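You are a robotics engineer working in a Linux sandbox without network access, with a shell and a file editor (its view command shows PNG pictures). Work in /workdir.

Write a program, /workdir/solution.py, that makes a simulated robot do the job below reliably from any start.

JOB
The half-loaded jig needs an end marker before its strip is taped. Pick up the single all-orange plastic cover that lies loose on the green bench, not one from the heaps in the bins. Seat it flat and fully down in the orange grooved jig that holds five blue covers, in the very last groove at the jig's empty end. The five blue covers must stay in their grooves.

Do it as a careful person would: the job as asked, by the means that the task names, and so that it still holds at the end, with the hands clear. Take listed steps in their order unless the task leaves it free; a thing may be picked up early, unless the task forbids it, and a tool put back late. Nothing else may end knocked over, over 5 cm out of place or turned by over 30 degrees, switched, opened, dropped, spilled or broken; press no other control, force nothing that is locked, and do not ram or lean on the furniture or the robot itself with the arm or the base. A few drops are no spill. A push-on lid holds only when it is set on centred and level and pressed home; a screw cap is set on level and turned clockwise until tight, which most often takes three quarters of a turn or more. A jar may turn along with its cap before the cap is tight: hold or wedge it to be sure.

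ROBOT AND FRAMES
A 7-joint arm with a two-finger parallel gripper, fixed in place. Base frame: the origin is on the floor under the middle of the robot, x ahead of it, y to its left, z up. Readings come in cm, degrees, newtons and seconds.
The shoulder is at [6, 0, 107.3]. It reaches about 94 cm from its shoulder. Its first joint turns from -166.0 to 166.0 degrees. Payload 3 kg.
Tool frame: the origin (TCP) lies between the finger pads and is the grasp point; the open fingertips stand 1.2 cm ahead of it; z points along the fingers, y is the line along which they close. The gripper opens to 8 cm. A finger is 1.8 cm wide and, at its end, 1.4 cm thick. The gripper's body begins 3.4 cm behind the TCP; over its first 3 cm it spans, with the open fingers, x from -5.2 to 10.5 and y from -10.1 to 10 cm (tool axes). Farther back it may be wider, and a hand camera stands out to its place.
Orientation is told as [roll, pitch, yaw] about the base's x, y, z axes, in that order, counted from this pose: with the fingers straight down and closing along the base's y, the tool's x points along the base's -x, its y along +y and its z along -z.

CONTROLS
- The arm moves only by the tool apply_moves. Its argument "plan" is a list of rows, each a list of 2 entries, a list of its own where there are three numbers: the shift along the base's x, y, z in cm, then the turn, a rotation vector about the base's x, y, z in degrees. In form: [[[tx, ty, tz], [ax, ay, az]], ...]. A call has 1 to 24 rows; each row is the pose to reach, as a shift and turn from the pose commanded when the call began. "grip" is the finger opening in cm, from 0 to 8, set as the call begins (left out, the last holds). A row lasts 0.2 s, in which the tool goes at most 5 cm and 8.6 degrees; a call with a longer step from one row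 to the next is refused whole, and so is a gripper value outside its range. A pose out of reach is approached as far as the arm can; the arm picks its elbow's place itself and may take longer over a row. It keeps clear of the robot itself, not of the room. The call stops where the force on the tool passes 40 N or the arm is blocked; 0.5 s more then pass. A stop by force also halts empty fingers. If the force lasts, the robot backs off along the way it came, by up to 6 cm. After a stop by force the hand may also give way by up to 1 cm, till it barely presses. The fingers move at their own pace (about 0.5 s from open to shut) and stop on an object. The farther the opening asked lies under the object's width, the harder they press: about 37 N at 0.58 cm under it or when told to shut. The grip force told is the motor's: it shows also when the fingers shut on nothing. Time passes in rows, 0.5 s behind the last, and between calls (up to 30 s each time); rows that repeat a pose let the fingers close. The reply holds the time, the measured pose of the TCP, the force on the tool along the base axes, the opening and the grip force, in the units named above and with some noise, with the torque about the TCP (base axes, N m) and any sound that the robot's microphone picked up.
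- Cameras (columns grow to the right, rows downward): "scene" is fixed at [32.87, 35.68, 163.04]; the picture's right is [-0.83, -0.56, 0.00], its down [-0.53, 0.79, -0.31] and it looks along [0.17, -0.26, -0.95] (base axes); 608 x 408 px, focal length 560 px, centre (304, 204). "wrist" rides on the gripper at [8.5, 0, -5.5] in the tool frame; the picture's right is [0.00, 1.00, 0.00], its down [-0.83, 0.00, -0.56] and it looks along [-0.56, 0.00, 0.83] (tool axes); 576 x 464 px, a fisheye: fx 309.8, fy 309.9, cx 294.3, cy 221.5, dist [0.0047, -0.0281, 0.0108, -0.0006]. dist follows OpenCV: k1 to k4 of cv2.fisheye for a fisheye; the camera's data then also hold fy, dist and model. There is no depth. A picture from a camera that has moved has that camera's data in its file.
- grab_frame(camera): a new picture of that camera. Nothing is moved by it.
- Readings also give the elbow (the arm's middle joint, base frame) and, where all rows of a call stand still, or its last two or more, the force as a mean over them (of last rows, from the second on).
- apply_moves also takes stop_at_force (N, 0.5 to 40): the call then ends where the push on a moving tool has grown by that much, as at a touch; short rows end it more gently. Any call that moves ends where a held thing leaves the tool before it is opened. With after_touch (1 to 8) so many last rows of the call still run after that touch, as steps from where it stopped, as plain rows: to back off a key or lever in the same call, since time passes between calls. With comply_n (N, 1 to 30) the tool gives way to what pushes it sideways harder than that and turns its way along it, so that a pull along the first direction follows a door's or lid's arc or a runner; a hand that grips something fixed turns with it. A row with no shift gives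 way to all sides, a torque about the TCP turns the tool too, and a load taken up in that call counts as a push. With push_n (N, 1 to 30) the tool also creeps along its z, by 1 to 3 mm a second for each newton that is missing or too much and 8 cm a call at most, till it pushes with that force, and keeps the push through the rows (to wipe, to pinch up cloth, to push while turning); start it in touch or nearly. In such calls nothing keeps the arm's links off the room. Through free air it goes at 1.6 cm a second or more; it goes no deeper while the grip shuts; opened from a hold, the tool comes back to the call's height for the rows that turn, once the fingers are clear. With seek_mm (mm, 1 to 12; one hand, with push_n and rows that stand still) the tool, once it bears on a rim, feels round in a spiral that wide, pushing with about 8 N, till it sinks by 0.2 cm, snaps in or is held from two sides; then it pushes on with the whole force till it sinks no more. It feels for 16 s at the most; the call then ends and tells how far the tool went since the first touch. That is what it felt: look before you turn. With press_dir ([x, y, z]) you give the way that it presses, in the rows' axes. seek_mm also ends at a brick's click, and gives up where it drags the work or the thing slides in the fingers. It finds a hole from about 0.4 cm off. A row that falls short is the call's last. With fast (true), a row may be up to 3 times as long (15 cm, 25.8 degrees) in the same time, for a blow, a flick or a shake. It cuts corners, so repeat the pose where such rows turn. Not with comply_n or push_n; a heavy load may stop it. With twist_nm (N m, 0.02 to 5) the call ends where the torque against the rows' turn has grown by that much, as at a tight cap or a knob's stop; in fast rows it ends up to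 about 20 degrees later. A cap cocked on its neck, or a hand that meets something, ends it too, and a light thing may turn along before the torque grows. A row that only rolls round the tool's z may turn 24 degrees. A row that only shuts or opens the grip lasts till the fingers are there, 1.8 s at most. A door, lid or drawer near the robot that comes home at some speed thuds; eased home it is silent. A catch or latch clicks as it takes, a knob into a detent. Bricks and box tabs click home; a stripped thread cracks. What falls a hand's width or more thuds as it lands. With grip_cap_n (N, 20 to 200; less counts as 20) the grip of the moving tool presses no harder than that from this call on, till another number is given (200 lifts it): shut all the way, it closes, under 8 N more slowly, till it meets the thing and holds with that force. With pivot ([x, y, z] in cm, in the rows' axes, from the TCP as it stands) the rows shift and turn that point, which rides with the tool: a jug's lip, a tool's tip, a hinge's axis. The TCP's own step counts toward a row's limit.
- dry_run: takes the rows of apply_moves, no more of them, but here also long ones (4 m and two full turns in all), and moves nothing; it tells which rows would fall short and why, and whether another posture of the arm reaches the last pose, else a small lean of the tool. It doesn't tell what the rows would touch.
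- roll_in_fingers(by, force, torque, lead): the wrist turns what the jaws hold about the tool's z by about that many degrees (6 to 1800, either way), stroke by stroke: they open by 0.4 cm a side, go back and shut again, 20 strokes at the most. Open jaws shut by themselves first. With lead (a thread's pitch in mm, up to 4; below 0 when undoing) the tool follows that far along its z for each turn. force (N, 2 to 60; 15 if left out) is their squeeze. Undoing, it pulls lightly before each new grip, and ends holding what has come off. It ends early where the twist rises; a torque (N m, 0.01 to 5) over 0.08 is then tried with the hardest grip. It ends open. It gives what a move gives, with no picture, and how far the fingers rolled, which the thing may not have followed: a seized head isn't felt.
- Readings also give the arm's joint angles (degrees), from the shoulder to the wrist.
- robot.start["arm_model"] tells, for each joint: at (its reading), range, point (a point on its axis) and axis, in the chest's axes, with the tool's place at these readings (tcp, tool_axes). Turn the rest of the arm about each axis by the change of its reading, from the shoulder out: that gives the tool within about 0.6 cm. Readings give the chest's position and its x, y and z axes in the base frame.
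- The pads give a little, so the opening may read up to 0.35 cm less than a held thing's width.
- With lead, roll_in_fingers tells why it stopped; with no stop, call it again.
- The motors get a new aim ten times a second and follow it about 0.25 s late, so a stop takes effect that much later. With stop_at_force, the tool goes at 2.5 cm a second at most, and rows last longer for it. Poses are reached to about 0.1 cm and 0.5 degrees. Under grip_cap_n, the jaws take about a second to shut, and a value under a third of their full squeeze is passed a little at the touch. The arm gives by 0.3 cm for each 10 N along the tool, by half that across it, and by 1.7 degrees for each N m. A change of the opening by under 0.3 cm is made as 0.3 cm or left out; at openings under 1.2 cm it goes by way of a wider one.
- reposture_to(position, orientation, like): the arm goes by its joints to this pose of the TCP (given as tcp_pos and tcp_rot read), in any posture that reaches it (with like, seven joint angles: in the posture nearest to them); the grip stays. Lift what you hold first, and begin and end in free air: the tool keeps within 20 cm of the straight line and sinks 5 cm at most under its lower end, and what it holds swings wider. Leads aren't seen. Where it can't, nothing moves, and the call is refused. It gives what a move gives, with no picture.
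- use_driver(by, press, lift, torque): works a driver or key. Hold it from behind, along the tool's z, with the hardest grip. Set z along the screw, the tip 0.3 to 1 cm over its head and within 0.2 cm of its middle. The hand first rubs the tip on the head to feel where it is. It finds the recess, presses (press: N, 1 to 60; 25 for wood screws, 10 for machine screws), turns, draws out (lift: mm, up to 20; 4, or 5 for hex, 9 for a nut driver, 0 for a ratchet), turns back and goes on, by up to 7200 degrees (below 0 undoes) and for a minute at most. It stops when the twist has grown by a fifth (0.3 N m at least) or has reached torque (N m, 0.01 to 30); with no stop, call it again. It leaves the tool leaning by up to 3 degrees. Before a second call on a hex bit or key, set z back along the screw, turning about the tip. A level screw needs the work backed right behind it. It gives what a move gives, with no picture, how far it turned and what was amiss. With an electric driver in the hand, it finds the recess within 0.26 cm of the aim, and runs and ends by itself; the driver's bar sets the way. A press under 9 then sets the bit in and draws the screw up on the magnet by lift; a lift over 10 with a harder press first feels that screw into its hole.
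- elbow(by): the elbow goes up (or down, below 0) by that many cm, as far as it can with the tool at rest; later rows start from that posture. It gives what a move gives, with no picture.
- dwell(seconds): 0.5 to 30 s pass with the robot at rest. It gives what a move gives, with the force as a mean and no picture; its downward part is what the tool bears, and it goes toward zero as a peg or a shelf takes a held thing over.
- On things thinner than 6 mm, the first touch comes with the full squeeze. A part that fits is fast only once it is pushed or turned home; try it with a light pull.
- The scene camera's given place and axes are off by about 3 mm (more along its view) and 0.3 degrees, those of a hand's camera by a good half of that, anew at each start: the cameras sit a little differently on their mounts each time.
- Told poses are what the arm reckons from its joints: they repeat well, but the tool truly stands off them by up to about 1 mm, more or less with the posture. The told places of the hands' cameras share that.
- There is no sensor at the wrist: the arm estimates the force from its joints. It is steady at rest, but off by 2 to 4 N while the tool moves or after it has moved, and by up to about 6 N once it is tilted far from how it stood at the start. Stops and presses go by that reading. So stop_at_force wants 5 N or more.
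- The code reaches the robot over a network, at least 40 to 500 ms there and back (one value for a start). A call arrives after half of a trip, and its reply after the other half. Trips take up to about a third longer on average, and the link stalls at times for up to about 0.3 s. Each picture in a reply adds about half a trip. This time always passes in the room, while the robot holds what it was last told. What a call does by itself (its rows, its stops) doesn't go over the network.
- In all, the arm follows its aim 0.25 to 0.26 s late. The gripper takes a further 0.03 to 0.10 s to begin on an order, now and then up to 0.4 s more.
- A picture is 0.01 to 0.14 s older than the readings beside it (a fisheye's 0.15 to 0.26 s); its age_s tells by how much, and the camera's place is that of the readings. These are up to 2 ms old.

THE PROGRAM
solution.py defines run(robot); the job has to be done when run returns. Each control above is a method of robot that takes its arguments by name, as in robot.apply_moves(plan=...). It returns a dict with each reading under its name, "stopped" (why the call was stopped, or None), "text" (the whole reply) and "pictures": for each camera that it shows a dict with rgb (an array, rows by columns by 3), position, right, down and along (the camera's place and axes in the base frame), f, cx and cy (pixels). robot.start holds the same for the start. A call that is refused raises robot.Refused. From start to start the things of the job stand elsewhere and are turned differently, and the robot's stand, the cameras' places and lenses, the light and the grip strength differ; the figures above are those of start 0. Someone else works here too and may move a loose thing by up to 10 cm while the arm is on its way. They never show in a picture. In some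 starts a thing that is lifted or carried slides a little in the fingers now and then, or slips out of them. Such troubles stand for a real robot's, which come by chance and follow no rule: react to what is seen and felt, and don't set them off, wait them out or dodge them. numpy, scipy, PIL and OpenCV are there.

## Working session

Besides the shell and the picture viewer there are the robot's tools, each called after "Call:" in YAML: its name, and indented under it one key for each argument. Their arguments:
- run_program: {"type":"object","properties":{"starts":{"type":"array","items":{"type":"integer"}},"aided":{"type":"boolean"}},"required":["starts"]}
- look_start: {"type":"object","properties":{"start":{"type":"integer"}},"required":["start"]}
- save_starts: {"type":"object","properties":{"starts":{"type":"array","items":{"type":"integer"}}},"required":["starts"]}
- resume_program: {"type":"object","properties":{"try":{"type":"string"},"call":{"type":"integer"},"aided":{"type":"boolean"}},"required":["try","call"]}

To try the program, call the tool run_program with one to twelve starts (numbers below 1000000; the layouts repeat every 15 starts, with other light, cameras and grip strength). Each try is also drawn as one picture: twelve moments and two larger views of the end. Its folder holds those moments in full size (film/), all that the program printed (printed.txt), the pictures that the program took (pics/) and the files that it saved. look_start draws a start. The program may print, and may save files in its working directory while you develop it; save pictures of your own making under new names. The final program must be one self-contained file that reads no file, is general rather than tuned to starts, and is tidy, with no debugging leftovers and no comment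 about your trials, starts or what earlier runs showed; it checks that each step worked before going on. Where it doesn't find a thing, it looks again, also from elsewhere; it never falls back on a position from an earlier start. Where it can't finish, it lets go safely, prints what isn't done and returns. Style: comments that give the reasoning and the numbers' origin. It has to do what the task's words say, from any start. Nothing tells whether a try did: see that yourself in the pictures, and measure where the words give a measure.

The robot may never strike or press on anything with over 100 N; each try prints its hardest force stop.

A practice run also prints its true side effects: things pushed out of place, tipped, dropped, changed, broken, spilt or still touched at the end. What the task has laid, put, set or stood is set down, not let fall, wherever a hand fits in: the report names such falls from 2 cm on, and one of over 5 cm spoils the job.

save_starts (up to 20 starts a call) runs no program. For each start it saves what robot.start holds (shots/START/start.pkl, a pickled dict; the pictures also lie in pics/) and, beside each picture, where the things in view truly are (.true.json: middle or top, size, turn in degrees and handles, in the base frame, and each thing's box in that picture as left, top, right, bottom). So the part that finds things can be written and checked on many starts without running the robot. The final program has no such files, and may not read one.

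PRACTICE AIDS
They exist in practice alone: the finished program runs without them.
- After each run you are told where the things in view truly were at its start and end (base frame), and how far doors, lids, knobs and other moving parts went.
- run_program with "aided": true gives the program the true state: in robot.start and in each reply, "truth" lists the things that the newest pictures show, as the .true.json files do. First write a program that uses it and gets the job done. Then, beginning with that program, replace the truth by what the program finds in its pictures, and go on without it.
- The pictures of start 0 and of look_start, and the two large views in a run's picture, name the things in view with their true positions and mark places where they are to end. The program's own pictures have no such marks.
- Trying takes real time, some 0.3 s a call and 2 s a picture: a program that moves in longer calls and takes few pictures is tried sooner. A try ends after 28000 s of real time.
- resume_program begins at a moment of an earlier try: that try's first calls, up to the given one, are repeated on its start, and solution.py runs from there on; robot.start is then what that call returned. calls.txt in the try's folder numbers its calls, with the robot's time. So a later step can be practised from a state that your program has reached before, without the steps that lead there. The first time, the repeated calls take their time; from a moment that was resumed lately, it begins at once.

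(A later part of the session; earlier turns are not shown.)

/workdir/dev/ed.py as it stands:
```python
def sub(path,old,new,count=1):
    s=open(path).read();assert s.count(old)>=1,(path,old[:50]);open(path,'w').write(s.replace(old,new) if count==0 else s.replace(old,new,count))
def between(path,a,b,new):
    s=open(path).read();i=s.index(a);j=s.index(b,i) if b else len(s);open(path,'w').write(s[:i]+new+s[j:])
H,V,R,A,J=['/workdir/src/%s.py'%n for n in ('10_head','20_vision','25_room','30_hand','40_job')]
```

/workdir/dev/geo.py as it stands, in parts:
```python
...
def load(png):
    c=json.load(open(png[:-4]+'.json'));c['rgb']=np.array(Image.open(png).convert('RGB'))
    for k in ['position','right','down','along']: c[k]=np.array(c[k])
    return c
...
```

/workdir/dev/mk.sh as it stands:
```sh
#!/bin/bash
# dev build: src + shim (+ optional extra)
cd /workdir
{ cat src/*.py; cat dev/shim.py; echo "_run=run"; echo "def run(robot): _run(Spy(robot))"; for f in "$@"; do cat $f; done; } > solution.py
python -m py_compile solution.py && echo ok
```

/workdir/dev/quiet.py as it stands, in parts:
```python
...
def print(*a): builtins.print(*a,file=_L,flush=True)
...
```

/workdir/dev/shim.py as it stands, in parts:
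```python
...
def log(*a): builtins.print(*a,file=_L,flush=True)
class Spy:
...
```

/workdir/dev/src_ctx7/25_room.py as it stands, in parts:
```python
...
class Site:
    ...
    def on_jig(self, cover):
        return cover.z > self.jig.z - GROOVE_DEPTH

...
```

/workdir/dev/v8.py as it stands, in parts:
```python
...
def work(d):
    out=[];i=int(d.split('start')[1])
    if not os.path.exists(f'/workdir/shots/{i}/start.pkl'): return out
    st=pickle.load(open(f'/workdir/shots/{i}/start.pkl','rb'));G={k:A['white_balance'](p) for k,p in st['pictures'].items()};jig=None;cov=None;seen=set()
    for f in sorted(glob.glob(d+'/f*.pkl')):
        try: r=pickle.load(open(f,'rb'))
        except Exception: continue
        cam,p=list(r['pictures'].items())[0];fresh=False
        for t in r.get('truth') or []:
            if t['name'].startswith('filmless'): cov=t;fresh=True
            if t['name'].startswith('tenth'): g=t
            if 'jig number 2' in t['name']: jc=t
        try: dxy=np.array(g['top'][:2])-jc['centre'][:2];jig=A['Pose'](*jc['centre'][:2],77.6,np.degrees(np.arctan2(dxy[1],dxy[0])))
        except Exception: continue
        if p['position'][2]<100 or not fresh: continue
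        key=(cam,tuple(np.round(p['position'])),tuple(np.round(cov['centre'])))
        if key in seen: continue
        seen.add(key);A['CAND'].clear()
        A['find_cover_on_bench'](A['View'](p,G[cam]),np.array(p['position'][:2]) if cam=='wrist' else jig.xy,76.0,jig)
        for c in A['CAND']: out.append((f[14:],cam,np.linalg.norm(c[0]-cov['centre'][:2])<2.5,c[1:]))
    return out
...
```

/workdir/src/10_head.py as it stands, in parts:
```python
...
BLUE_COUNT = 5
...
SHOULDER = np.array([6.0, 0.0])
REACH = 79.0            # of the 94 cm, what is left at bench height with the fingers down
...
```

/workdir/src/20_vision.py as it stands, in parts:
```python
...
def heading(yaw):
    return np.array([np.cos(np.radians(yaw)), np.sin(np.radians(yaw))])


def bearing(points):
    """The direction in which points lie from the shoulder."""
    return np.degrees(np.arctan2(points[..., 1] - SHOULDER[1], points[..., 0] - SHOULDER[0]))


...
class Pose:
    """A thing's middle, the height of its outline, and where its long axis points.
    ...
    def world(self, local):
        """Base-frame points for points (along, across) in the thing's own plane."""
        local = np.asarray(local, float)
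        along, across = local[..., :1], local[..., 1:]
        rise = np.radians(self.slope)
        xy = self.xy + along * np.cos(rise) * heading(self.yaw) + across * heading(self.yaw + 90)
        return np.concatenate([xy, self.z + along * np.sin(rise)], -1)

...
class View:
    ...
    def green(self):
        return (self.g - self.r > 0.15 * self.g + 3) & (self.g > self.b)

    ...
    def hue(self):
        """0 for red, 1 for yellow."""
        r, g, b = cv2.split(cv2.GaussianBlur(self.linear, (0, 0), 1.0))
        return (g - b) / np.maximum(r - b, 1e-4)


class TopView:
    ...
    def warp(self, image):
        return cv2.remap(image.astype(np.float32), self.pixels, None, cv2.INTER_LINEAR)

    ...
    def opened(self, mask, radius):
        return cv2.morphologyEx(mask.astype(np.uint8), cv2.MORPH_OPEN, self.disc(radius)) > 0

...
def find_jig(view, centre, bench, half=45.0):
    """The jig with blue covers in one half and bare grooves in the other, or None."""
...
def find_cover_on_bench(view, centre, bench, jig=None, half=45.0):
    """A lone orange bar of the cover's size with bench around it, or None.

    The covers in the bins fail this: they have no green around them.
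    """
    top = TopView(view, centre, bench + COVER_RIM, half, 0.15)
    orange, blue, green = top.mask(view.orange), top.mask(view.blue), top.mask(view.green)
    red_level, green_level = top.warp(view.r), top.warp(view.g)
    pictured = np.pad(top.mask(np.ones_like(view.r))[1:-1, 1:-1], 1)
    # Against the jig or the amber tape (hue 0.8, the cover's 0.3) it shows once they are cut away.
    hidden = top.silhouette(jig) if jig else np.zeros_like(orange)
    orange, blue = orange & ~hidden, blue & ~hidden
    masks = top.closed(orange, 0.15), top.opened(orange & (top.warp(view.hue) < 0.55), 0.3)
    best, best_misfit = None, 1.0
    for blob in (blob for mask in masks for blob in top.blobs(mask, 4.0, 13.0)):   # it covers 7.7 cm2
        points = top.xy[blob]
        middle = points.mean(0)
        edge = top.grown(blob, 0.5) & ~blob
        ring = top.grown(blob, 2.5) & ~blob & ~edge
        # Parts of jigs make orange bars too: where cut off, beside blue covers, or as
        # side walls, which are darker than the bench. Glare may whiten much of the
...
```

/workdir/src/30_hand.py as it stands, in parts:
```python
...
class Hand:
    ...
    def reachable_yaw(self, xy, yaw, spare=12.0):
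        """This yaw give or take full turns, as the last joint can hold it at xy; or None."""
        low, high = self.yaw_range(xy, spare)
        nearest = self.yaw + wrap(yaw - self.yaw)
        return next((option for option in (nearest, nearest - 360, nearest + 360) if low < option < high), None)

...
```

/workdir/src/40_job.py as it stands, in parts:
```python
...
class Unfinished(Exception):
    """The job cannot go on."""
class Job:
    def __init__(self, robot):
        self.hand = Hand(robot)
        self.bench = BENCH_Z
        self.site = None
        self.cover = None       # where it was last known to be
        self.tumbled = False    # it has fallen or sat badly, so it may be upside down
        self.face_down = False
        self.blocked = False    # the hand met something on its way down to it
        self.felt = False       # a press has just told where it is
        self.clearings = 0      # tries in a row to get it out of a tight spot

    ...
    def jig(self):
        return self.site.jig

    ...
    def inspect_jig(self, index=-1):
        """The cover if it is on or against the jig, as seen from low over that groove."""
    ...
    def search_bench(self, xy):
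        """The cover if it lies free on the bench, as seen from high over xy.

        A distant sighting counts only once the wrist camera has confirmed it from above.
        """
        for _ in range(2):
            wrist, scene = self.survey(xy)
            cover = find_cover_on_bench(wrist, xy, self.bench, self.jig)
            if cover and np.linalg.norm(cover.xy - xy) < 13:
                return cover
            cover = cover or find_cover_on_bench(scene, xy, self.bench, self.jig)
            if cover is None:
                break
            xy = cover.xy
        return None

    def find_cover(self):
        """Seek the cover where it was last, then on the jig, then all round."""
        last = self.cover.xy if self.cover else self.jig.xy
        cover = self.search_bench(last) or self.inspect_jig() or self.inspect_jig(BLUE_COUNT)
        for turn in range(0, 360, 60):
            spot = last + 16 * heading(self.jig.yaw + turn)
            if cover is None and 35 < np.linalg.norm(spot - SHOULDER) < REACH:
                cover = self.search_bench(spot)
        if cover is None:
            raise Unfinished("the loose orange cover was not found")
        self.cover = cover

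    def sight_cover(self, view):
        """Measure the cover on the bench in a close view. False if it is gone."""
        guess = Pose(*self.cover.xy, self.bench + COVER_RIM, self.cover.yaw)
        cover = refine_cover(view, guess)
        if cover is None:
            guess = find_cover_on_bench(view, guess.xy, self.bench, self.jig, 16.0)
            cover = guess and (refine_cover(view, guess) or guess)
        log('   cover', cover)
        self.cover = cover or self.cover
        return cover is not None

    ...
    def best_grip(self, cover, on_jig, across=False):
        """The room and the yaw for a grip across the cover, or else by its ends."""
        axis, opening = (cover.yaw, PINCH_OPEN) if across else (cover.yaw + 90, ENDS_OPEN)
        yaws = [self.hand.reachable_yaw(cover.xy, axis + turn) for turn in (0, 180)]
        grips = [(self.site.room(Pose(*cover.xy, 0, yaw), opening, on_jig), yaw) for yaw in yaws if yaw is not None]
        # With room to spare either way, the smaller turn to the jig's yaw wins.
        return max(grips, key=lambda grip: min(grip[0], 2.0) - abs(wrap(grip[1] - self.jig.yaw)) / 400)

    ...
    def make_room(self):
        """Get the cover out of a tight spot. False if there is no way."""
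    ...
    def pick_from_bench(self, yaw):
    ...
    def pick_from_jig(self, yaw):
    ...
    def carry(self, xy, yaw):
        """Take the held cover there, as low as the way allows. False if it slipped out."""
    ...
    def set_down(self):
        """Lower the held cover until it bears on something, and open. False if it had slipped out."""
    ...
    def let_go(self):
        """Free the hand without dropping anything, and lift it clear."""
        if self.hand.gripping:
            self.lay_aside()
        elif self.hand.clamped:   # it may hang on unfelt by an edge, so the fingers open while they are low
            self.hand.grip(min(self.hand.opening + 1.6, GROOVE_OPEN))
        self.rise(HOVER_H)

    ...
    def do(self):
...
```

```bash
cd /workdir; cat > dev/e.py <<'EOF'
from ed import *
sub(V,'''    red_level, green_level = top.warp(view.r), top.warp(view.g)
''','''    red_level, green_level, hue = top.warp(view.r), top.warp(view.g), top.warp(view.hue)
''')
sub(V,"top.opened(orange & (top.warp(view.hue) < 0.55), 0.3)","top.opened(orange & (hue < 0.55), 0.3)")
sub(V,'''            continue
        spread, axes =''','''            continue
        if np.median(hue[blob]) > 0.6 and green[edge].mean() < 0.15:
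            continue   # a patch of a yellow ticket pad
        spread, axes =''')
between(J,'''    def find_cover(self):''','''    def sight_cover(''','''    def sightings(self):
        """Seek the cover where it was last, then on the jig, then all round."""
        last = self.cover.xy if self.cover else self.jig.xy
        yield self.search_bench(last)
        yield self.inspect_jig()
        yield self.inspect_jig(BLUE_COUNT)
        for turn in range(0, 360, 60):
            spot = last + 16 * heading(self.jig.yaw + turn)
            if 35 < np.linalg.norm(spot - SHOULDER) < REACH:
                yield self.search_bench(spot)

    def find_cover(self):
        """Take the first sighting, but one that a close look has belied only if there is no other."""
        cover = None
        for cover in filter(None, self.sightings()):
            if all(np.linalg.norm(cover.xy - spot) > 2.0 for spot in self.belied):
                break
        if cover is None:
            raise Unfinished("the loose orange cover was not found")
        self.cover = cover

''')
sub(J,'''        self.tumbled = False ''','''        self.belied = []        # places where a close look did not find it
        self.tumbled = False ''')
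sub(J,'''        self.cover = cover or self.cover
        return cover is not None''','''        if cover is None:
            self.belied.append(self.cover.xy)
        self.cover = cover or self.cover
        return cover is not None''')
EOF
cd dev; python e.py; cd ..; bash dev/mk.sh
```

```text
ok
```

Call:
run_program:
  starts: [30,32,33,34,35,36,38,39,40,41,42,43]
  aided: true

```text
start 30: the program ran to its end; ended at 69 s after 48 calls; force stops 0; side effects: none; picture: runs/042_start30/film.png
truly, at the start (base frame, cm): filmless cover middle [64.4, 15.5, 76.2], turned 19.0 degrees; tenth groove of jig 2 top [47.5, 34.7, 77.3], turned 10.0 degrees; plastic cover middle [49.1, 27.5, 77.6], turned 10.0 degrees; plastic cover middle [49.0, 25.9, 77.6], turned 10.0 degrees; plastic cover middle [49.5, 24.5, 77.6], turned 10.0 degrees; grooved jig number 2 middle [48.7, 28.1, 76.8], turned 10.0 degrees; plastic cover middle [49.8, 23.1, 77.6], turned 10.0 degrees; plastic cover middle [50.0, 21.6, 77.6], turned 10.0 degrees; plastic cover middle [61.7, 38.1, 82.2], turned 142.0 degrees; plastic cover middle [64.0, 38.4, 84.2], turned -37.0 degrees; plastic cover middle [58.3, 43.0, 81.9], turned 139.0 degrees; plastic cover middle [62.1, 39.0, 82.6], turned 92.0 degrees; plastic cover middle [63.8, 40.0, 83.7], turned -140.0 degrees; plastic cover middle [63.9, 39.3, 83.2], turned -111.0 degrees; plastic cover middle [58.6, 46.0, 82.4], turned -14.0 degrees; plastic cover middle [64.5, 37.1, 81.9], turned -141.0 degrees
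truly, at the end (base frame, cm): filmless cover middle [47.5, 34.7, 77.6], turned 11.0 degrees; tenth groove of jig 2 top [47.5, 34.7, 77.3], turned 10.0 degrees; plastic cover middle [49.1, 27.5, 77.6], turned 10.0 degrees; plastic cover middle [64.0, 38.4, 84.2], turned -37.0 degrees; plastic cover middle [49.0, 25.9, 77.6], turned 10.0 degrees; plastic cover middle [61.7, 38.1, 82.2], turned 142.0 degrees; plastic cover middle [62.1, 39.0, 82.6], turned 92.0 degrees; plastic cover middle [49.5, 24.5, 77.6], turned 10.0 degrees; plastic cover middle [58.3, 43.0, 81.9], turned 139.0 degrees; grooved jig number 2 middle [48.7, 28.1, 76.8], turned 10.0 degrees; plastic cover middle [63.8, 40.0, 83.7], turned -140.0 degrees; plastic cover middle [49.8, 23.1, 77.6], turned 10.0 degrees; plastic cover middle [63.9, 39.3, 83.2], turned -111.0 degrees; plastic cover middle [50.0, 21.6, 77.6], turned 10.0 degrees; plastic cover middle [64.5, 37.1, 81.9], turned -141.0 degrees; plastic cover middle [58.6, 46.0, 82.4], turned -14.0 degrees
Done: the orange cover is seated in the last groove, the five blue ones are in theirs.

start 32: the program ran to its end; ended at 79 s after 46 calls; force stops 0; side effects: none; picture: runs/042_start32/film.png
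truly, at the start (base frame, cm): filmless cover middle [39.7, 57.2, 76.2], turned -79.0 degrees; tenth groove of jig 2 top [14.1, 58.1, 77.3], turned 55.0 degrees; plastic cover middle [15.8, 71.6, 81.9], turned -176.0 degrees; plastic cover middle [13.9, 74.0, 82.4], turned 31.0 degrees; plastic cover middle [13.4, 75.3, 81.9], turned 124.0 degrees; batch ticket pad middle [-17.0, 56.0, 76.4], turned -3.0 degrees; plastic cover middle [20.3, 54.1, 77.6], turned 55.0 degrees; grooved jig number 2 middle [19.6, 54.3, 76.8], turned 55.0 degrees; plastic cover middle [21.3, 53.0, 77.6], turned 55.0 degrees; plastic cover middle [21.3, 71.5, 82.6], turned 137.0 degrees; plastic cover middle [21.7, 70.6, 82.2], turned -173.0 degrees; plastic cover middle [23.1, 72.4, 84.2], turned 8.0 degrees; plastic cover middle [21.8, 73.4, 83.7], turned -95.0 degrees; plastic cover middle [22.7, 52.3, 77.6], turned 55.0 degrees; plastic cover middle [22.4, 72.9, 83.2], turned -66.0 degrees; plastic cover middle [20.7, 73.8, 82.4], turned 148.0 degrees
truly, at the end (base frame, cm): filmless cover middle [14.1, 58.1, 77.6], turned -125.0 degrees; tenth groove of jig 2 top [14.1, 58.1, 77.3], turned 55.0 degrees; plastic cover middle [20.3, 54.1, 77.6], turned 56.0 degrees; plastic cover middle [23.1, 72.4, 84.2], turned 8.0 degrees; plastic cover middle [21.7, 70.6, 82.2], turned -173.0 degrees; plastic cover middle [21.3, 53.0, 77.6], turned 55.0 degrees; plastic cover middle [21.3, 71.5, 82.6], turned 137.0 degrees; plastic cover middle [22.7, 52.3, 77.6], turned 55.0 degrees; plastic cover middle [15.8, 71.6, 81.9], turned -176.0 degrees; grooved jig number 2 middle [19.6, 54.4, 76.8], turned 55.0 degrees; plastic cover middle [21.8, 73.4, 83.7], turned -95.0 degrees; plastic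 cover middle [22.4, 72.9, 83.2], turned -66.0 degrees; plastic cover middle [23.9, 51.5, 77.6], turned 55.0 degrees; plastic cover middle [25.1, 50.7, 77.6], turned 55.0 degrees; plastic cover middle [24.3, 71.9, 81.9], turned -96.0 degrees; plastic cover middle [13.9, 74.0, 82.4], turned 31.0 degrees
Done: the orange cover is seated in the last groove, the five blue ones are in theirs.

start 33: the program ran to its end; ended at 68 s after 47 calls; force stops 0; side effects: none; picture: runs/042_start33/film.png
truly, at the start (base frame, cm): filmless cover middle [28.3, 61.0, 76.2], turned -160.0 degrees; tenth groove of jig 2 top [9.1, 63.1, 77.3], turned 55.0 degrees; plastic cover middle [20.1, 55.7, 77.6], turned 55.0 degrees; plastic cover middle [18.9, 56.5, 77.6], turned 55.0 degrees; plastic cover middle [17.7, 57.3, 77.6], turned 55.0 degrees; plastic cover middle [16.3, 58.0, 77.6], turned 55.0 degrees; plastic cover middle [15.3, 59.1, 77.6], turned 55.0 degrees; grooved jig number 2 middle [14.6, 59.3, 76.8], turned 55.0 degrees; plastic cover middle [58.4, 60.6, 77.6], turned -13.0 degrees; plastic cover middle [63.6, 51.3, 76.2], turned -14.0 degrees; plastic cover middle [58.8, 62.1, 77.6], turned -13.0 degrees; plastic cover middle [63.9, 52.8, 76.2], turned -15.0 degrees; plastic cover middle [64.2, 54.2, 76.2], turned -15.0 degrees; plastic cover middle [59.4, 63.5, 77.6], turned -13.0 degrees; plastic cover middle [64.6, 55.7, 76.2], turned -15.0 degrees; plastic cover middle [59.6, 64.9, 77.6], turned -13.0 degrees
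truly, at the end (base frame, cm): filmless cover middle [9.0, 63.2, 77.6], turned -124.0 degrees; tenth groove of jig 2 top [9.1, 63.1, 77.3], turned 55.0 degrees; plastic cover middle [15.3, 59.1, 77.6], turned 55.0 degrees; plastic cover middle [18.1, 77.4, 84.2], turned 8.0 degrees; plastic cover middle [16.3, 58.0, 77.6], turned 55.0 degrees; plastic cover middle [16.7, 75.6, 82.2], turned -173.0 degrees; plastic cover middle [16.3, 76.5, 82.6], turned 137.0 degrees; plastic cover middle [17.7, 57.3, 77.6], turned 55.0 degrees; plastic cover middle [10.8, 76.6, 81.9], turned -176.0 degrees; grooved jig number 2 middle [14.6, 59.4, 76.8], turned 55.0 degrees; plastic cover middle [16.8, 78.4, 83.7], turned -95.0 degrees; plastic cover middle [18.9, 56.5, 77.6], turned 55.0 degrees; plastic cover middle [17.4, 77.9, 83.2], turned -66.0 degrees; plastic cover middle [20.1, 55.7, 77.6], turned 55.0 degrees; plastic cover middle [19.3, 76.9, 81.9], turned -96.0 degrees; plastic cover middle [8.9, 79.0, 82.4], turned 31.0 degrees
Done: the orange cover is seated in the last groove, the five blue ones are in theirs.

start 34: the program ran to its end; ended at 88 s after 48 calls; force stops 0; side effects: none; picture: runs/042_start34/film.png
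truly, at the start (base frame, cm): filmless cover middle [67.2, 19.5, 76.2], turned 143.0 degrees; tenth groove of jig 2 top [54.6, 34.7, 77.3], turned 10.0 degrees; plastic cover middle [57.1, 21.6, 77.6], turned 10.0 degrees; plastic cover middle [56.8, 23.1, 77.6], turned 10.0 degrees; plastic cover middle [56.6, 24.5, 77.6], turned 10.0 degrees; plastic cover middle [56.1, 25.9, 77.6], turned 10.0 degrees; plastic cover middle [56.1, 27.5, 77.6], turned 10.0 degrees; plastic cover middle [84.8, -12.2, 76.2], turned -59.0 degrees
truly, at the end (base frame, cm): filmless cover middle [54.6, 34.7, 77.6], turned -170.0 degrees; tenth groove of jig 2 top [54.6, 34.7, 77.3], turned 10.0 degrees; plastic cover middle [56.1, 27.5, 77.6], turned 10.0 degrees; plastic cover middle [71.1, 38.4, 84.2], turned -37.0 degrees; plastic cover middle [56.1, 25.9, 77.6], turned 10.0 degrees; plastic cover middle [68.8, 38.1, 82.2], turned 142.0 degrees; plastic cover middle [69.2, 39.0, 82.6], turned 92.0 degrees; plastic cover middle [56.6, 24.5, 77.6], turned 10.0 degrees; grooved jig number 2 middle [55.8, 28.1, 76.8], turned 10.0 degrees; plastic cover middle [65.3, 43.0, 81.9], turned 139.0 degrees; plastic cover middle [70.9, 40.0, 83.7], turned -140.0 degrees; plastic cover middle [56.8, 23.1, 77.6], turned 10.0 degrees; plastic cover middle [70.9, 39.3, 83.2], turned -111.0 degrees; plastic cover middle [57.1, 21.6, 77.6], turned 10.0 degrees; plastic cover middle [71.6, 37.1, 81.9], turned -141.0 degrees; plastic cover middle [70.4, 41.1, 82.4], turned 103.0 degrees
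Done: the orange cover is seated in the last groove, the five blue ones are in theirs.

start 35: the program ran to its end; ended at 110 s after 68 calls; force stops 0; side effects: none; picture: runs/042_start35/film.png
truly, at the start (base frame, cm): filmless cover middle [40.0, 65.6, 76.2], turned 5.0 degrees; tenth groove of jig 2 top [19.1, 68.1, 77.3], turned 55.0 degrees
truly, at the end (base frame, cm): filmless cover middle [19.1, 68.2, 77.6], turned 56.0 degrees; tenth groove of jig 2 top [19.1, 68.1, 77.3], turned 55.0 degrees; plastic cover middle [25.3, 64.1, 77.6], turned 55.0 degrees; plastic cover middle [28.1, 82.4, 84.2], turned 8.0 degrees; plastic cover middle [26.3, 63.0, 77.6], turned 55.0 degrees; plastic cover middle [26.7, 80.6, 82.2], turned -173.0 degrees; plastic cover middle [26.3, 81.5, 82.6], turned 137.0 degrees; plastic cover middle [27.7, 62.4, 77.6], turned 55.0 degrees; grooved jig number 2 middle [24.6, 64.4, 76.8], turned 55.0 degrees; plastic cover middle [20.8, 81.6, 81.9], turned -176.0 degrees; plastic cover middle [26.8, 83.4, 83.7], turned -95.0 degrees; plastic cover middle [28.9, 61.5, 77.6], turned 55.0 degrees; plastic cover middle [27.4, 82.9, 83.2], turned -66.0 degrees; plastic cover middle [30.1, 60.7, 77.6], turned 55.0 degrees; plastic cover middle [29.3, 81.9, 81.9], turned -96.0 degrees; plastic cover middle [25.7, 83.8, 82.4], turned 148.0 degrees
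Done: the orange cover is seated in the last groove, the five blue ones are in theirs.

start 36: the program ran to its end; ended at 74 s after 47 calls; force stops 0; side effects: none; picture: runs/042_start36/film.png
truly, at the start (base frame, cm): filmless cover middle [41.0, 63.2, 76.2], turned 170.0 degrees; tenth groove of jig 2 top [14.1, 68.1, 77.3], turned 55.0 degrees; plastic cover middle [25.1, 60.7, 77.6], turned 55.0 degrees; plastic cover middle [23.9, 61.5, 77.6], turned 55.0 degrees; plastic cover middle [22.7, 62.3, 77.6], turned 55.0 degrees; plastic cover middle [21.3, 63.0, 77.6], turned 55.0 degrees; plastic cover middle [20.3, 64.1, 77.6], turned 55.0 degrees; grooved jig number 2 middle [19.6, 64.3, 76.8], turned 55.0 degrees; plastic cover middle [21.7, 80.6, 82.2], turned -173.0 degrees; plastic cover middle [23.1, 82.4, 84.2], turned 8.0 degrees; plastic cover middle [24.3, 81.9, 81.9], turned -96.0 degrees; plastic cover middle [21.3, 81.5, 82.6], turned 137.0 degrees; plastic cover middle [25.2, 83.3, 82.9], turned -128.0 degrees
truly, at the end (base frame, cm): filmless cover middle [14.1, 68.2, 77.6], turned -124.0 degrees; tenth groove of jig 2 top [14.1, 68.1, 77.3], turned 55.0 degrees; plastic cover middle [20.3, 64.1, 77.6], turned 55.0 degrees; plastic cover middle [23.1, 82.4, 84.2], turned 8.0 degrees; plastic cover middle [21.7, 80.6, 82.2], turned -173.0 degrees; plastic cover middle [21.3, 63.0, 77.6], turned 55.0 degrees; plastic cover middle [21.3, 81.5, 82.6], turned 137.0 degrees; plastic cover middle [22.7, 62.3, 77.6], turned 55.0 degrees; plastic cover middle [15.8, 81.6, 81.9], turned -176.0 degrees; grooved jig number 2 middle [19.6, 64.4, 76.8], turned 55.0 degrees; plastic cover middle [21.8, 83.4, 83.7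], turned -95.0 degrees; plastic cover middle [22.4, 82.9, 83.2], turned -66.0 degrees; plastic cover middle [23.9, 61.5, 77.6], turned 55.0 degrees; plastic cover middle [25.1, 60.7, 77.6], turned 55.0 degrees; plastic cover middle [24.3, 81.9, 81.9], turned -96.0 degrees; plastic cover middle [13.9, 84.0, 82.4], turned 31.0 degrees
Done: the orange cover is seated in the last groove, the five blue ones are in theirs.

start 38: the program ran to its end; ended at 84 s after 56 calls; force stops 0; side effects: none; picture: runs/042_start38/film.png
truly, at the start (base frame, cm): filmless cover middle [33.2, 61.2, 76.2], turned -148.0 degrees; tenth groove of jig 2 top [14.1, 63.1, 77.3], turned 55.0 degrees; plastic cover middle [25.1, 55.7, 77.6], turned 55.0 degrees; plastic cover middle [23.9, 56.5, 77.6], turned 55.0 degrees; plastic cover middle [22.7, 57.3, 77.6], turned 55.0 degrees; plastic cover middle [21.3, 58.0, 77.6], turned 55.0 degrees; plastic cover middle [20.3, 59.1, 77.6], turned 55.0 degrees; grooved jig number 2 middle [19.6, 59.3, 76.8], turned 55.0 degrees; plastic cover middle [63.4, 60.6, 77.6], turned -13.0 degrees; plastic cover middle [68.6, 51.3, 76.2], turned -14.0 degrees; plastic cover middle [63.8, 62.1, 77.6], turned -13.0 degrees; plastic cover middle [68.9, 52.8, 76.2], turned -15.0 degrees
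truly, at the end (base frame, cm): filmless cover middle [14.1, 63.2, 77.6], turned -124.0 degrees; tenth groove of jig 2 top [14.1, 63.1, 77.3], turned 55.0 degrees; plastic cover middle [20.3, 59.1, 77.6], turned 55.0 degrees; plastic cover middle [23.1, 77.4, 84.2], turned 8.0 degrees; plastic cover middle [21.3, 58.0, 77.6], turned 55.0 degrees; plastic cover middle [21.7, 75.6, 82.2], turned -173.0 degrees; plastic cover middle [21.3, 76.5, 82.6], turned 137.0 degrees; plastic cover middle [22.7, 57.3, 77.6], turned 55.0 degrees; grooved jig number 2 middle [19.5, 59.4, 76.8], turned 55.0 degrees; plastic cover middle [15.8, 76.6, 81.9], turned -176.0 degrees; plastic cover middle [21.8, 78.4, 83.7], turned -95.0 degrees; plastic cover middle [23.9, 56.5, 77.6], turned 55.0 degrees; plastic cover middle [22.4, 77.9, 83.2], turned -66.0 degrees; plastic cover middle [25.1, 55.7, 77.6], turned 55.0 degrees; plastic cover middle [24.3, 76.9, 81.9], turned -96.0 degrees; plastic cover middle [13.9, 79.0, 82.4], turned 31.0 degrees
Done: the orange cover is seated in the last groove, the five blue ones are in theirs.

start 39: the program ran to its end; ended at 81 s after 47 calls; force stops 0; side effects: none; picture: runs/042_start39/film.png
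truly, at the start (base frame, cm): filmless cover middle [33.2, 57.5, 76.2], turned 100.0 degrees; tenth groove of jig 2 top [9.1, 58.1, 77.3], turned 55.0 degrees; plastic cover middle [20.1, 50.7, 77.6], turned 55.0 degrees; plastic cover middle [18.9, 51.5, 77.6], turned 55.0 degrees; plastic cover middle [17.7, 52.3, 77.6], turned 55.0 degrees; plastic cover middle [16.3, 53.0, 77.6], turned 55.0 degrees; plastic cover middle [15.3, 54.1, 77.6], turned 55.0 degrees; grooved jig number 2 middle [14.6, 54.3, 76.8], turned 55.0 degrees; plastic cover middle [18.1, 72.4, 84.2], turned 8.0 degrees; plastic cover middle [16.7, 70.6, 82.2], turned -173.0 degrees; plastic cover middle [19.3, 71.9, 81.9], turned -96.0 degrees; plastic cover middle [20.2, 73.3, 82.9], turned -128.0 degrees; plastic cover middle [16.3, 71.5, 82.6], turned 137.0 degrees; plastic cover middle [17.4, 72.9, 83.2], turned -66.0 degrees; plastic cover middle [16.8, 73.4, 83.7], turned -95.0 degrees; plastic cover middle [19.3, 73.8, 82.5], turned -159.0 degrees
truly, at the end (base frame, cm): filmless cover middle [9.1, 58.2, 77.6], turned 56.0 degrees; tenth groove of jig 2 top [9.1, 58.1, 77.3], turned 55.0 degrees; plastic cover middle [15.3, 54.1, 77.6], turned 55.0 degrees; plastic cover middle [18.1, 72.4, 84.2], turned 8.0 degrees; plastic cover middle [16.3, 53.0, 77.6], turned 55.0 degrees; plastic cover middle [16.7, 70.6, 82.2], turned -173.0 degrees; plastic cover middle [16.3, 71.5, 82.6], turned 137.0 degrees; plastic cover middle [17.7, 52.3, 77.6], turned 55.0 degrees; plastic cover middle [10.8, 71.6, 81.9], turned -176.0 degrees; grooved jig number 2 middle [14.6, 54.4, 76.8], turned 55.0 degrees; plastic cover middle [16.8, 73.4, 83.7], turned -95.0 degrees; plastic cover middle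 [17.4, 72.9, 83.2], turned -66.0 degrees; plastic cover middle [18.9, 51.5, 77.6], turned 55.0 degrees; plastic cover middle [20.1, 50.7, 77.6], turned 55.0 degrees; plastic cover middle [19.3, 71.9, 81.9], turned -96.0 degrees; plastic cover middle [15.7, 73.8, 82.4], turned 148.0 degrees
Done: the orange cover is seated in the last groove, the five blue ones are in theirs.

start 40: the program ran to its end; ended at 102 s after 66 calls; force stops 0; side effects: none; picture: runs/042_start40/film.png
truly, at the start (base frame, cm): filmless cover middle [36.8, 62.3, 76.2], turned -179.0 degrees; tenth groove of jig 2 top [14.1, 63.1, 77.3], turned 55.0 degrees; batch ticket pad middle [-17.0, 61.0, 76.4], turned -3.0 degrees; plastic cover middle [20.3, 59.1, 77.6], turned 55.0 degrees; plastic cover middle [21.3, 58.0, 77.6], turned 55.0 degrees; grooved jig number 2 middle [19.6, 59.3, 76.8], turned 55.0 degrees; plastic cover middle [22.7, 57.3, 77.6], turned 55.0 degrees; plastic cover middle [23.9, 56.5, 77.6], turned 55.0 degrees
truly, at the end (base frame, cm): filmless cover middle [14.1, 63.2, 77.6], turned -125.0 degrees; tenth groove of jig 2 top [14.1, 63.1, 77.3], turned 55.0 degrees; plastic cover middle [20.3, 59.1, 77.6], turned 55.0 degrees; plastic cover middle [23.1, 77.4, 84.2], turned 8.0 degrees; plastic cover middle [21.3, 58.0, 77.6], turned 55.0 degrees; plastic cover middle [21.7, 75.6, 82.2], turned -173.0 degrees; plastic cover middle [21.3, 76.5, 82.6], turned 137.0 degrees; plastic cover middle [22.7, 57.3, 77.6], turned 55.0 degrees; plastic cover middle [15.8, 76.6, 81.9], turned -176.0 degrees; grooved jig number 2 middle [19.6, 59.4, 76.8], turned 55.0 degrees; plastic cover middle [21.8, 78.4, 83.7], turned -95.0 degrees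; plastic cover middle [22.4, 77.9, 83.2], turned -66.0 degrees; plastic cover middle [23.9, 56.5, 77.6], turned 55.0 degrees; plastic cover middle [25.1, 55.7, 77.6], turned 55.0 degrees; plastic cover middle [24.3, 76.9, 81.9], turned -96.0 degrees; plastic cover middle [13.9, 79.0, 82.4], turned 31.0 degrees
Done: the orange cover is seated in the last groove, the five blue ones are in theirs.

start 41: the program ran to its end; ended at 87 s after 55 calls; force stops 0; side effects: none; picture: runs/042_start41/film.png
truly, at the start (base frame, cm): filmless cover middle [31.4, 58.5, 76.2], turned 159.0 degrees; tenth groove of jig 2 top [9.1, 63.1, 77.3], turned 55.0 degrees; plastic cover middle [20.1, 55.7, 77.6], turned 55.0 degrees; plastic cover middle [18.9, 56.5, 77.6], turned 55.0 degrees; plastic cover middle [17.7, 57.3, 77.6], turned 55.0 degrees; plastic cover middle [16.3, 58.0, 77.6], turned 55.0 degrees; plastic cover middle [15.3, 59.1, 77.6], turned 55.0 degrees; grooved jig number 2 middle [14.6, 59.3, 76.8], turned 55.0 degrees; plastic cover middle [16.7, 75.6, 82.2], turned -173.0 degrees; plastic cover middle [18.1, 77.4, 84.2], turned 8.0 degrees; plastic cover middle [16.3, 76.5, 82.6], turned 137.0 degrees; plastic cover middle [19.3, 76.9, 81.9], turned -96.0 degrees; plastic cover middle [17.4, 77.9, 83.2], turned -66.0 degrees; plastic cover middle [20.2, 78.3, 82.9], turned -128.0 degrees; plastic cover middle [16.8, 78.4, 83.7], turned -95.0 degrees; plastic cover middle [19.3, 78.8, 82.5], turned -159.0 degrees
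truly, at the end (base frame, cm): filmless cover middle [9.1, 63.2, 77.6], turned -124.0 degrees; tenth groove of jig 2 top [9.1, 63.1, 77.3], turned 55.0 degrees; plastic cover middle [15.3, 59.1, 77.6], turned 55.0 degrees; plastic cover middle [16.3, 58.0, 77.6], turned 55.0 degrees; plastic cover middle [18.1, 77.4, 84.2], turned 8.0 degrees; plastic cover middle [16.7, 75.6, 82.2], turned -173.0 degrees; plastic cover middle [17.7, 57.3, 77.6], turned 55.0 degrees; plastic cover middle [16.3, 76.5, 82.6], turned 137.0 degrees; grooved jig number 2 middle [14.6, 59.4, 76.8], turned 55.0 degrees; plastic cover middle [10.8, 76.6, 81.9], turned -176.0 degrees; plastic cover middle [18.9, 56.5, 77.6], turned 55.0 degrees; plastic cover middle [16.8, 78.4, 83.7], turned -95.0 degrees; plastic cover middle [17.4, 77.9, 83.2], turned -66.0 degrees; plastic cover middle [20.1, 55.7, 77.6], turned 55.0 degrees; plastic cover middle [19.3, 76.9, 81.9], turned -96.0 degrees; plastic cover middle [15.7, 78.8, 82.4], turned 148.0 degrees
Done: the orange cover is seated in the last groove, the five blue ones are in theirs.

start 42: the program ran to its end; ended at 121 s after 68 calls; force stops 0; side effects: none; picture: runs/042_start42/film.png
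truly, at the start (base frame, cm): filmless cover middle [34.4, 58.8, 76.2], turned -61.0 degrees; tenth groove of jig 2 top [14.1, 63.1, 77.3], turned 55.0 degrees; plastic cover middle [20.3, 59.1, 77.6], turned 55.0 degrees; plastic cover middle [21.3, 58.0, 77.6], turned 55.0 degrees; plastic cover middle [22.7, 57.3, 77.6], turned 55.0 degrees; plastic cover middle [23.9, 56.5, 77.6], turned 55.0 degrees; grooved jig number 2 middle [19.6, 59.3, 76.8], turned 55.0 degrees; plastic cover middle [25.1, 55.7, 77.6], turned 55.0 degrees; plastic cover middle [21.7, 75.6, 82.2], turned -173.0 degrees; plastic cover middle [23.1, 77.4, 84.2], turned 8.0 degrees; plastic cover middle [15.8, 76.6, 81.9], turned -176.0 degrees; plastic cover middle [21.3, 76.5, 82.6], turned 137.0 degrees; plastic cover middle [21.8, 78.4, 83.7], turned -95.0 degrees; plastic cover middle [22.4, 77.9, 83.2], turned -66.0 degrees; plastic cover middle [13.9, 79.0, 82.4], turned 31.0 degrees; plastic cover middle [24.3, 76.9, 81.9], turned -96.0 degrees
truly, at the end (base frame, cm): filmless cover middle [14.1, 63.2, 77.6], turned -125.0 degrees; tenth groove of jig 2 top [14.1, 63.1, 77.3], turned 55.0 degrees; plastic cover middle [20.3, 59.1, 77.6], turned 55.0 degrees; plastic cover middle [23.1, 77.4, 84.2], turned 8.0 degrees; plastic cover middle [21.3, 58.0, 77.6], turned 55.0 degrees; plastic cover middle [21.7, 75.6, 82.2], turned -173.0 degrees; plastic cover middle [21.3, 76.5, 82.6], turned 137.0 degrees; plastic cover middle [22.7, 57.3, 77.6], turned 55.0 degrees; grooved jig number 2 middle [19.6, 59.4, 76.8], turned 55.0 degrees; plastic cover middle [15.8, 76.6, 81.9], turned -176.0 degrees; plastic cover middle [21.8, 78.4, 83.7], turned -95.0 degrees; plastic cover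 middle [23.9, 56.5, 77.6], turned 55.0 degrees; plastic cover middle [22.4, 77.9, 83.2], turned -66.0 degrees; plastic cover middle [25.1, 55.7, 77.6], turned 55.0 degrees; plastic cover middle [24.3, 76.9, 81.9], turned -96.0 degrees; plastic cover middle [13.9, 79.0, 82.4], turned 31.0 degrees
Done: the orange cover is seated in the last groove, the five blue ones are in theirs.

start 43: the program ran to its end; ended at 76 s after 48 calls; force stops 0; side effects: none; picture: runs/042_start43/film.png
truly, at the start (base frame, cm): filmless cover middle [28.9, 63.0, 76.2], turned 105.0 degrees; tenth groove of jig 2 top [9.1, 68.1, 77.3], turned 55.0 degrees; batch ticket pad middle [-22.0, 66.0, 76.4], turned -3.0 degrees; plastic cover middle [15.3, 64.1, 77.6], turned 55.0 degrees; grooved jig number 2 middle [14.6, 64.3, 76.8], turned 55.0 degrees; plastic cover middle [16.3, 63.0, 77.6], turned 55.0 degrees
truly, at the end (base frame, cm): filmless cover middle [9.0, 68.1, 77.6], turned 55.0 degrees; tenth groove of jig 2 top [9.1, 68.1, 77.3], turned 55.0 degrees; plastic cover middle [15.3, 64.1, 77.6], turned 56.0 degrees; plastic cover middle [16.3, 63.0, 77.6], turned 56.0 degrees; plastic cover middle [18.1, 82.4, 84.2], turned 8.0 degrees; plastic cover middle [16.7, 80.6, 82.2], turned -173.0 degrees; plastic cover middle [16.3, 81.5, 82.6], turned 137.0 degrees; plastic cover middle [17.7, 62.3, 77.6], turned 56.0 degrees; grooved jig number 2 middle [14.5, 64.3, 76.8], turned 55.0 degrees; plastic cover middle [10.8, 81.6, 81.9], turned -176.0 degrees; plastic cover middle [16.8, 83.4, 83.7], turned -95.0 degrees; plastic cover middle [18.9, 61.5, 77.6], turned 56.0 degrees; plastic cover middle [17.4, 82.9, 83.2], turned -66.0 degrees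; plastic cover middle [20.1, 60.7, 77.6], turned 56.0 degrees; plastic cover middle [19.3, 81.9, 81.9], turned -96.0 degrees; plastic cover middle [8.9, 84.0, 82.4], turned 31.0 degrees
Done: the orange cover is seated in the last groove, the five blue ones are in theirs.
```

```bash
cd /workdir; python dev/sum.py runs/042_* | sed -E 's/ROUTE \[[^;]*;/R;/g' | cut -c1-200; grep -c thud runs/042_*/log.txt | grep -v ':0'
```

```text
== runs/042_start30

[8] 64.6 15.4 76.5 -160.8 0.0  room 8.0 109.2 | T [64.4 15.5 76.2] y19 t0 rel13.3-21.8 ; R; PRESS 1.53 0.24
Done: the orange cover is seated in the last groove, the five blue ones are in theirs.
== runs/042_start32

[7] 39.6 57.4 76.2 101.6 0.0  room 5.5 191.6 | T [39.7 57.2 76.2] y-79 t0 rel13.9-21.5 ; R; PRESS 1.60 0.24
Done: the orange cover is seated in the last groove, the five blue ones are in theirs.
== runs/042_start33

[7] 28.3 60.9 76.3 -160.0 0.0  room 0.7 110.0 | T [28.3 61.0 76.2] y-160 t0 rel9.3-16.9 ; R; PRESS 1.61 0.25
Done: the orange cover is seated in the last groove, the five blue ones are in theirs.
== runs/042_start34

[7] 67.4 19.5 76.4 142.8 0.0  room 1.8 52.8 | T [67.2 19.5 76.2] y143 t0 rel9.8-17.2 ; R; PRESS 1.60 0.24
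Done: the orange cover is seated in the last groove, the five blue ones are in theirs.
== runs/042_start35

[7] 40.2 65.6 76.5 -175.0 0.0  room 2.2 95.0 | T [40.0 65.6 76.2] y5 t0 rel9.9-18.6 ;MOVED ;
[16] 41.2 72.4 76.5 -170.5 0.0  room -1.5 99.5 | T [41.1 72.4 76.2] y9 t0 rel16.1-15.6 ; DRAG [-2. -3.] ;
[28] 39.6 70.2 76.5 -170.8 0.0  room 1.2 99.2 | T [39.4 70.1 76.2] y9 t0 rel13.3-15.5 ; R; PRESS 1.60 0.24
Done: the orange cover is seated in the last groove, the five blue ones are in theirs.
== runs/042_start36

[7] 41.0 63.3 76.3 169.1 0.0  room 6.7 79.1 | T [41.0 63.2 76.2] y170 t0 rel11.4-24.8 ; R; PRESS 1.56 0.25
Done: the orange cover is seated in the last groove, the five blue ones are in theirs.
== runs/042_start38

[7] 33.2 61.1 76.3 -148.1 0.0  room 0.4 121.9 | T [33.2 61.2 76.2] y-148 t0 rel9.4-16.7 ;MOVED ;
[16] 32.2 55.1 76.3 -150.0 0.0  room 1.2 120.0 | T [32.2 55.3 76.2] y-150 t0 rel4.0-19.3 ; R; PRESS 1.60 0.22
Done: the orange cover is seated in the last groove, the five blue ones are in theirs.
== runs/042_start39

[7] 33.2 57.5 76.3 99.4 0.0  room 7.1 189.4 | T [33.2 57.5 76.2] y100 t0 rel13.3-20.1 ; R; PRESS 1.60 0.22
Done: the orange cover is seated in the last groove, the five blue ones are in theirs.
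== runs/042_start40

[7] 36.8 62.5 76.2 -179.5 0.0  room 5.0 90.5 | T [36.8 62.3 76.2] y-179 t0 rel12.4-19.1 ;MOVED ;
[16] 34.1 70.3 76.2 177.5 0.0  room -1.0 87.5 | T [34.1 70.1 76.2] y178 t0 rel17.2-12.4 ; DRAG [ 0. -3.] ;
[28] 34.2 67.9 76.2 178.2 0.0  room 1.4 88.2 | T [34.2 67.7 76.2] y178 t0 rel15.3-13.8 ; R; PRESS 1.61 0.23
Done: the orange cover is seated in the last groove, the five blue ones are in theirs.
== runs/042_start41

[7] 31.5 58.4 76.5 158.9 0.0  room 3.3 68.9 | T [31.4 58.5 76.2] y159 t0 rel9.0-20.9 ;MOVED ;
[16] 29.5 63.8 76.5 158.5 0.0  room 2.8 68.5 | T [29.3 63.9 76.2] y159 t0 rel12.2-16.1 ; R; PRESS 1.61 0.21
Done: the orange cover is seated in the last groove, the five blue ones are in theirs.
== runs/042_start42

[7] 34.4 58.8 76.3 118.6 0.0  room 5.2 208.6 | T [34.4 58.8 76.2] y-61 t0 rel8.1-19.1 ;MOVED ;
[16] 33.5 65.1 76.3 118.6 0.0  room -0.0 208.6 | T [33.5 65.1 76.2] y-62 t0 rel12.8-14.7 ; DRAG [ 0. -3.] ;
[28] 33.6 63.0 76.3 118.1 0.0  room 1.2 208.1 | T [33.6 63.0 76.2] y-62 t0 rel11.1-16.0 ; R; PRESS 1.62 0.22
Done: the orange cover is seated in the last groove, the five blue ones are in theirs.
== runs/042_start43

[7] 28.7 63.0 76.3 105.2 0.0  room 4.6 195.2 | T [28.9 63.0 76.2] y105 t0 rel7.2-19.1 ; R; PRESS 1.56 0.27
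Done: the orange cover is seated in the last groove, the five blue ones are in theirs.
```

```bash
cd /workdir; cat > dev/e14.py <<'EOF'
# dev: lay the cover at the far limit, then pretend the reach is a little shorter so that the leaning drag is needed
def run(robot):
    global REACH
    R=Spy(robot);job=Job(R);H=job.hand;job.find_jig()
    for _ in range(8):
        job.find_cover();on=job.site.on_jig(job.cover);room,yaw=job.best_grip(job.cover,on)
        if room<0 and not on and job.make_room(): job.let_go();continue
        far=SHOULDER+78.5*heading(bearing(job.jig.world([-22,-12])[:2]))
        if (job.pick_from_jig(yaw) if on else job.pick_from_bench(yaw)) and job.carry(far,H.reachable_yaw(far,bearing(far)+TURN) or H.yaw) and job.set_down(): job.let_go();break
        job.cover=Pose(*H.position[:2],76,0);job.let_go()
    log('INJECT far',far);REACH=75.0;job.clearings=0
    job.do();print('done')
TURN=20
EOF
python - <<'EOF'
import json,glob,numpy as np
for i in (1,5,6):
    T=json.load(open(glob.glob(f'/workdir/shots/{i}/pics/*scene*.true.json')[0]))
    T=T if isinstance(T,list) else T.get('things',T)
    print(i,[(t['name'],t.get('centre') or t.get('top')) for t in T if t['name']!='plastic cover'])
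EOF
```

```text
1 [('filmless cover', [41.1, 65.8, 76.2]), ('tenth groove of jig 2', [19.1, 68.1, 77.3]), ('grooved jig number 2', [24.6, 64.3, 76.8])]
5 [('filmless cover', [40.0, 65.6, 76.2]), ('tenth groove of jig 2', [19.1, 68.1, 77.3]), ('batch ticket pad', [-12.0, 66.0, 76.4]), ('batch ticket pad', [-11.0, 78.0, 76.4])]
6 [('filmless cover', [41.0, 63.2, 76.2]), ('tenth groove of jig 2', [14.1, 68.1, 77.3])]
```

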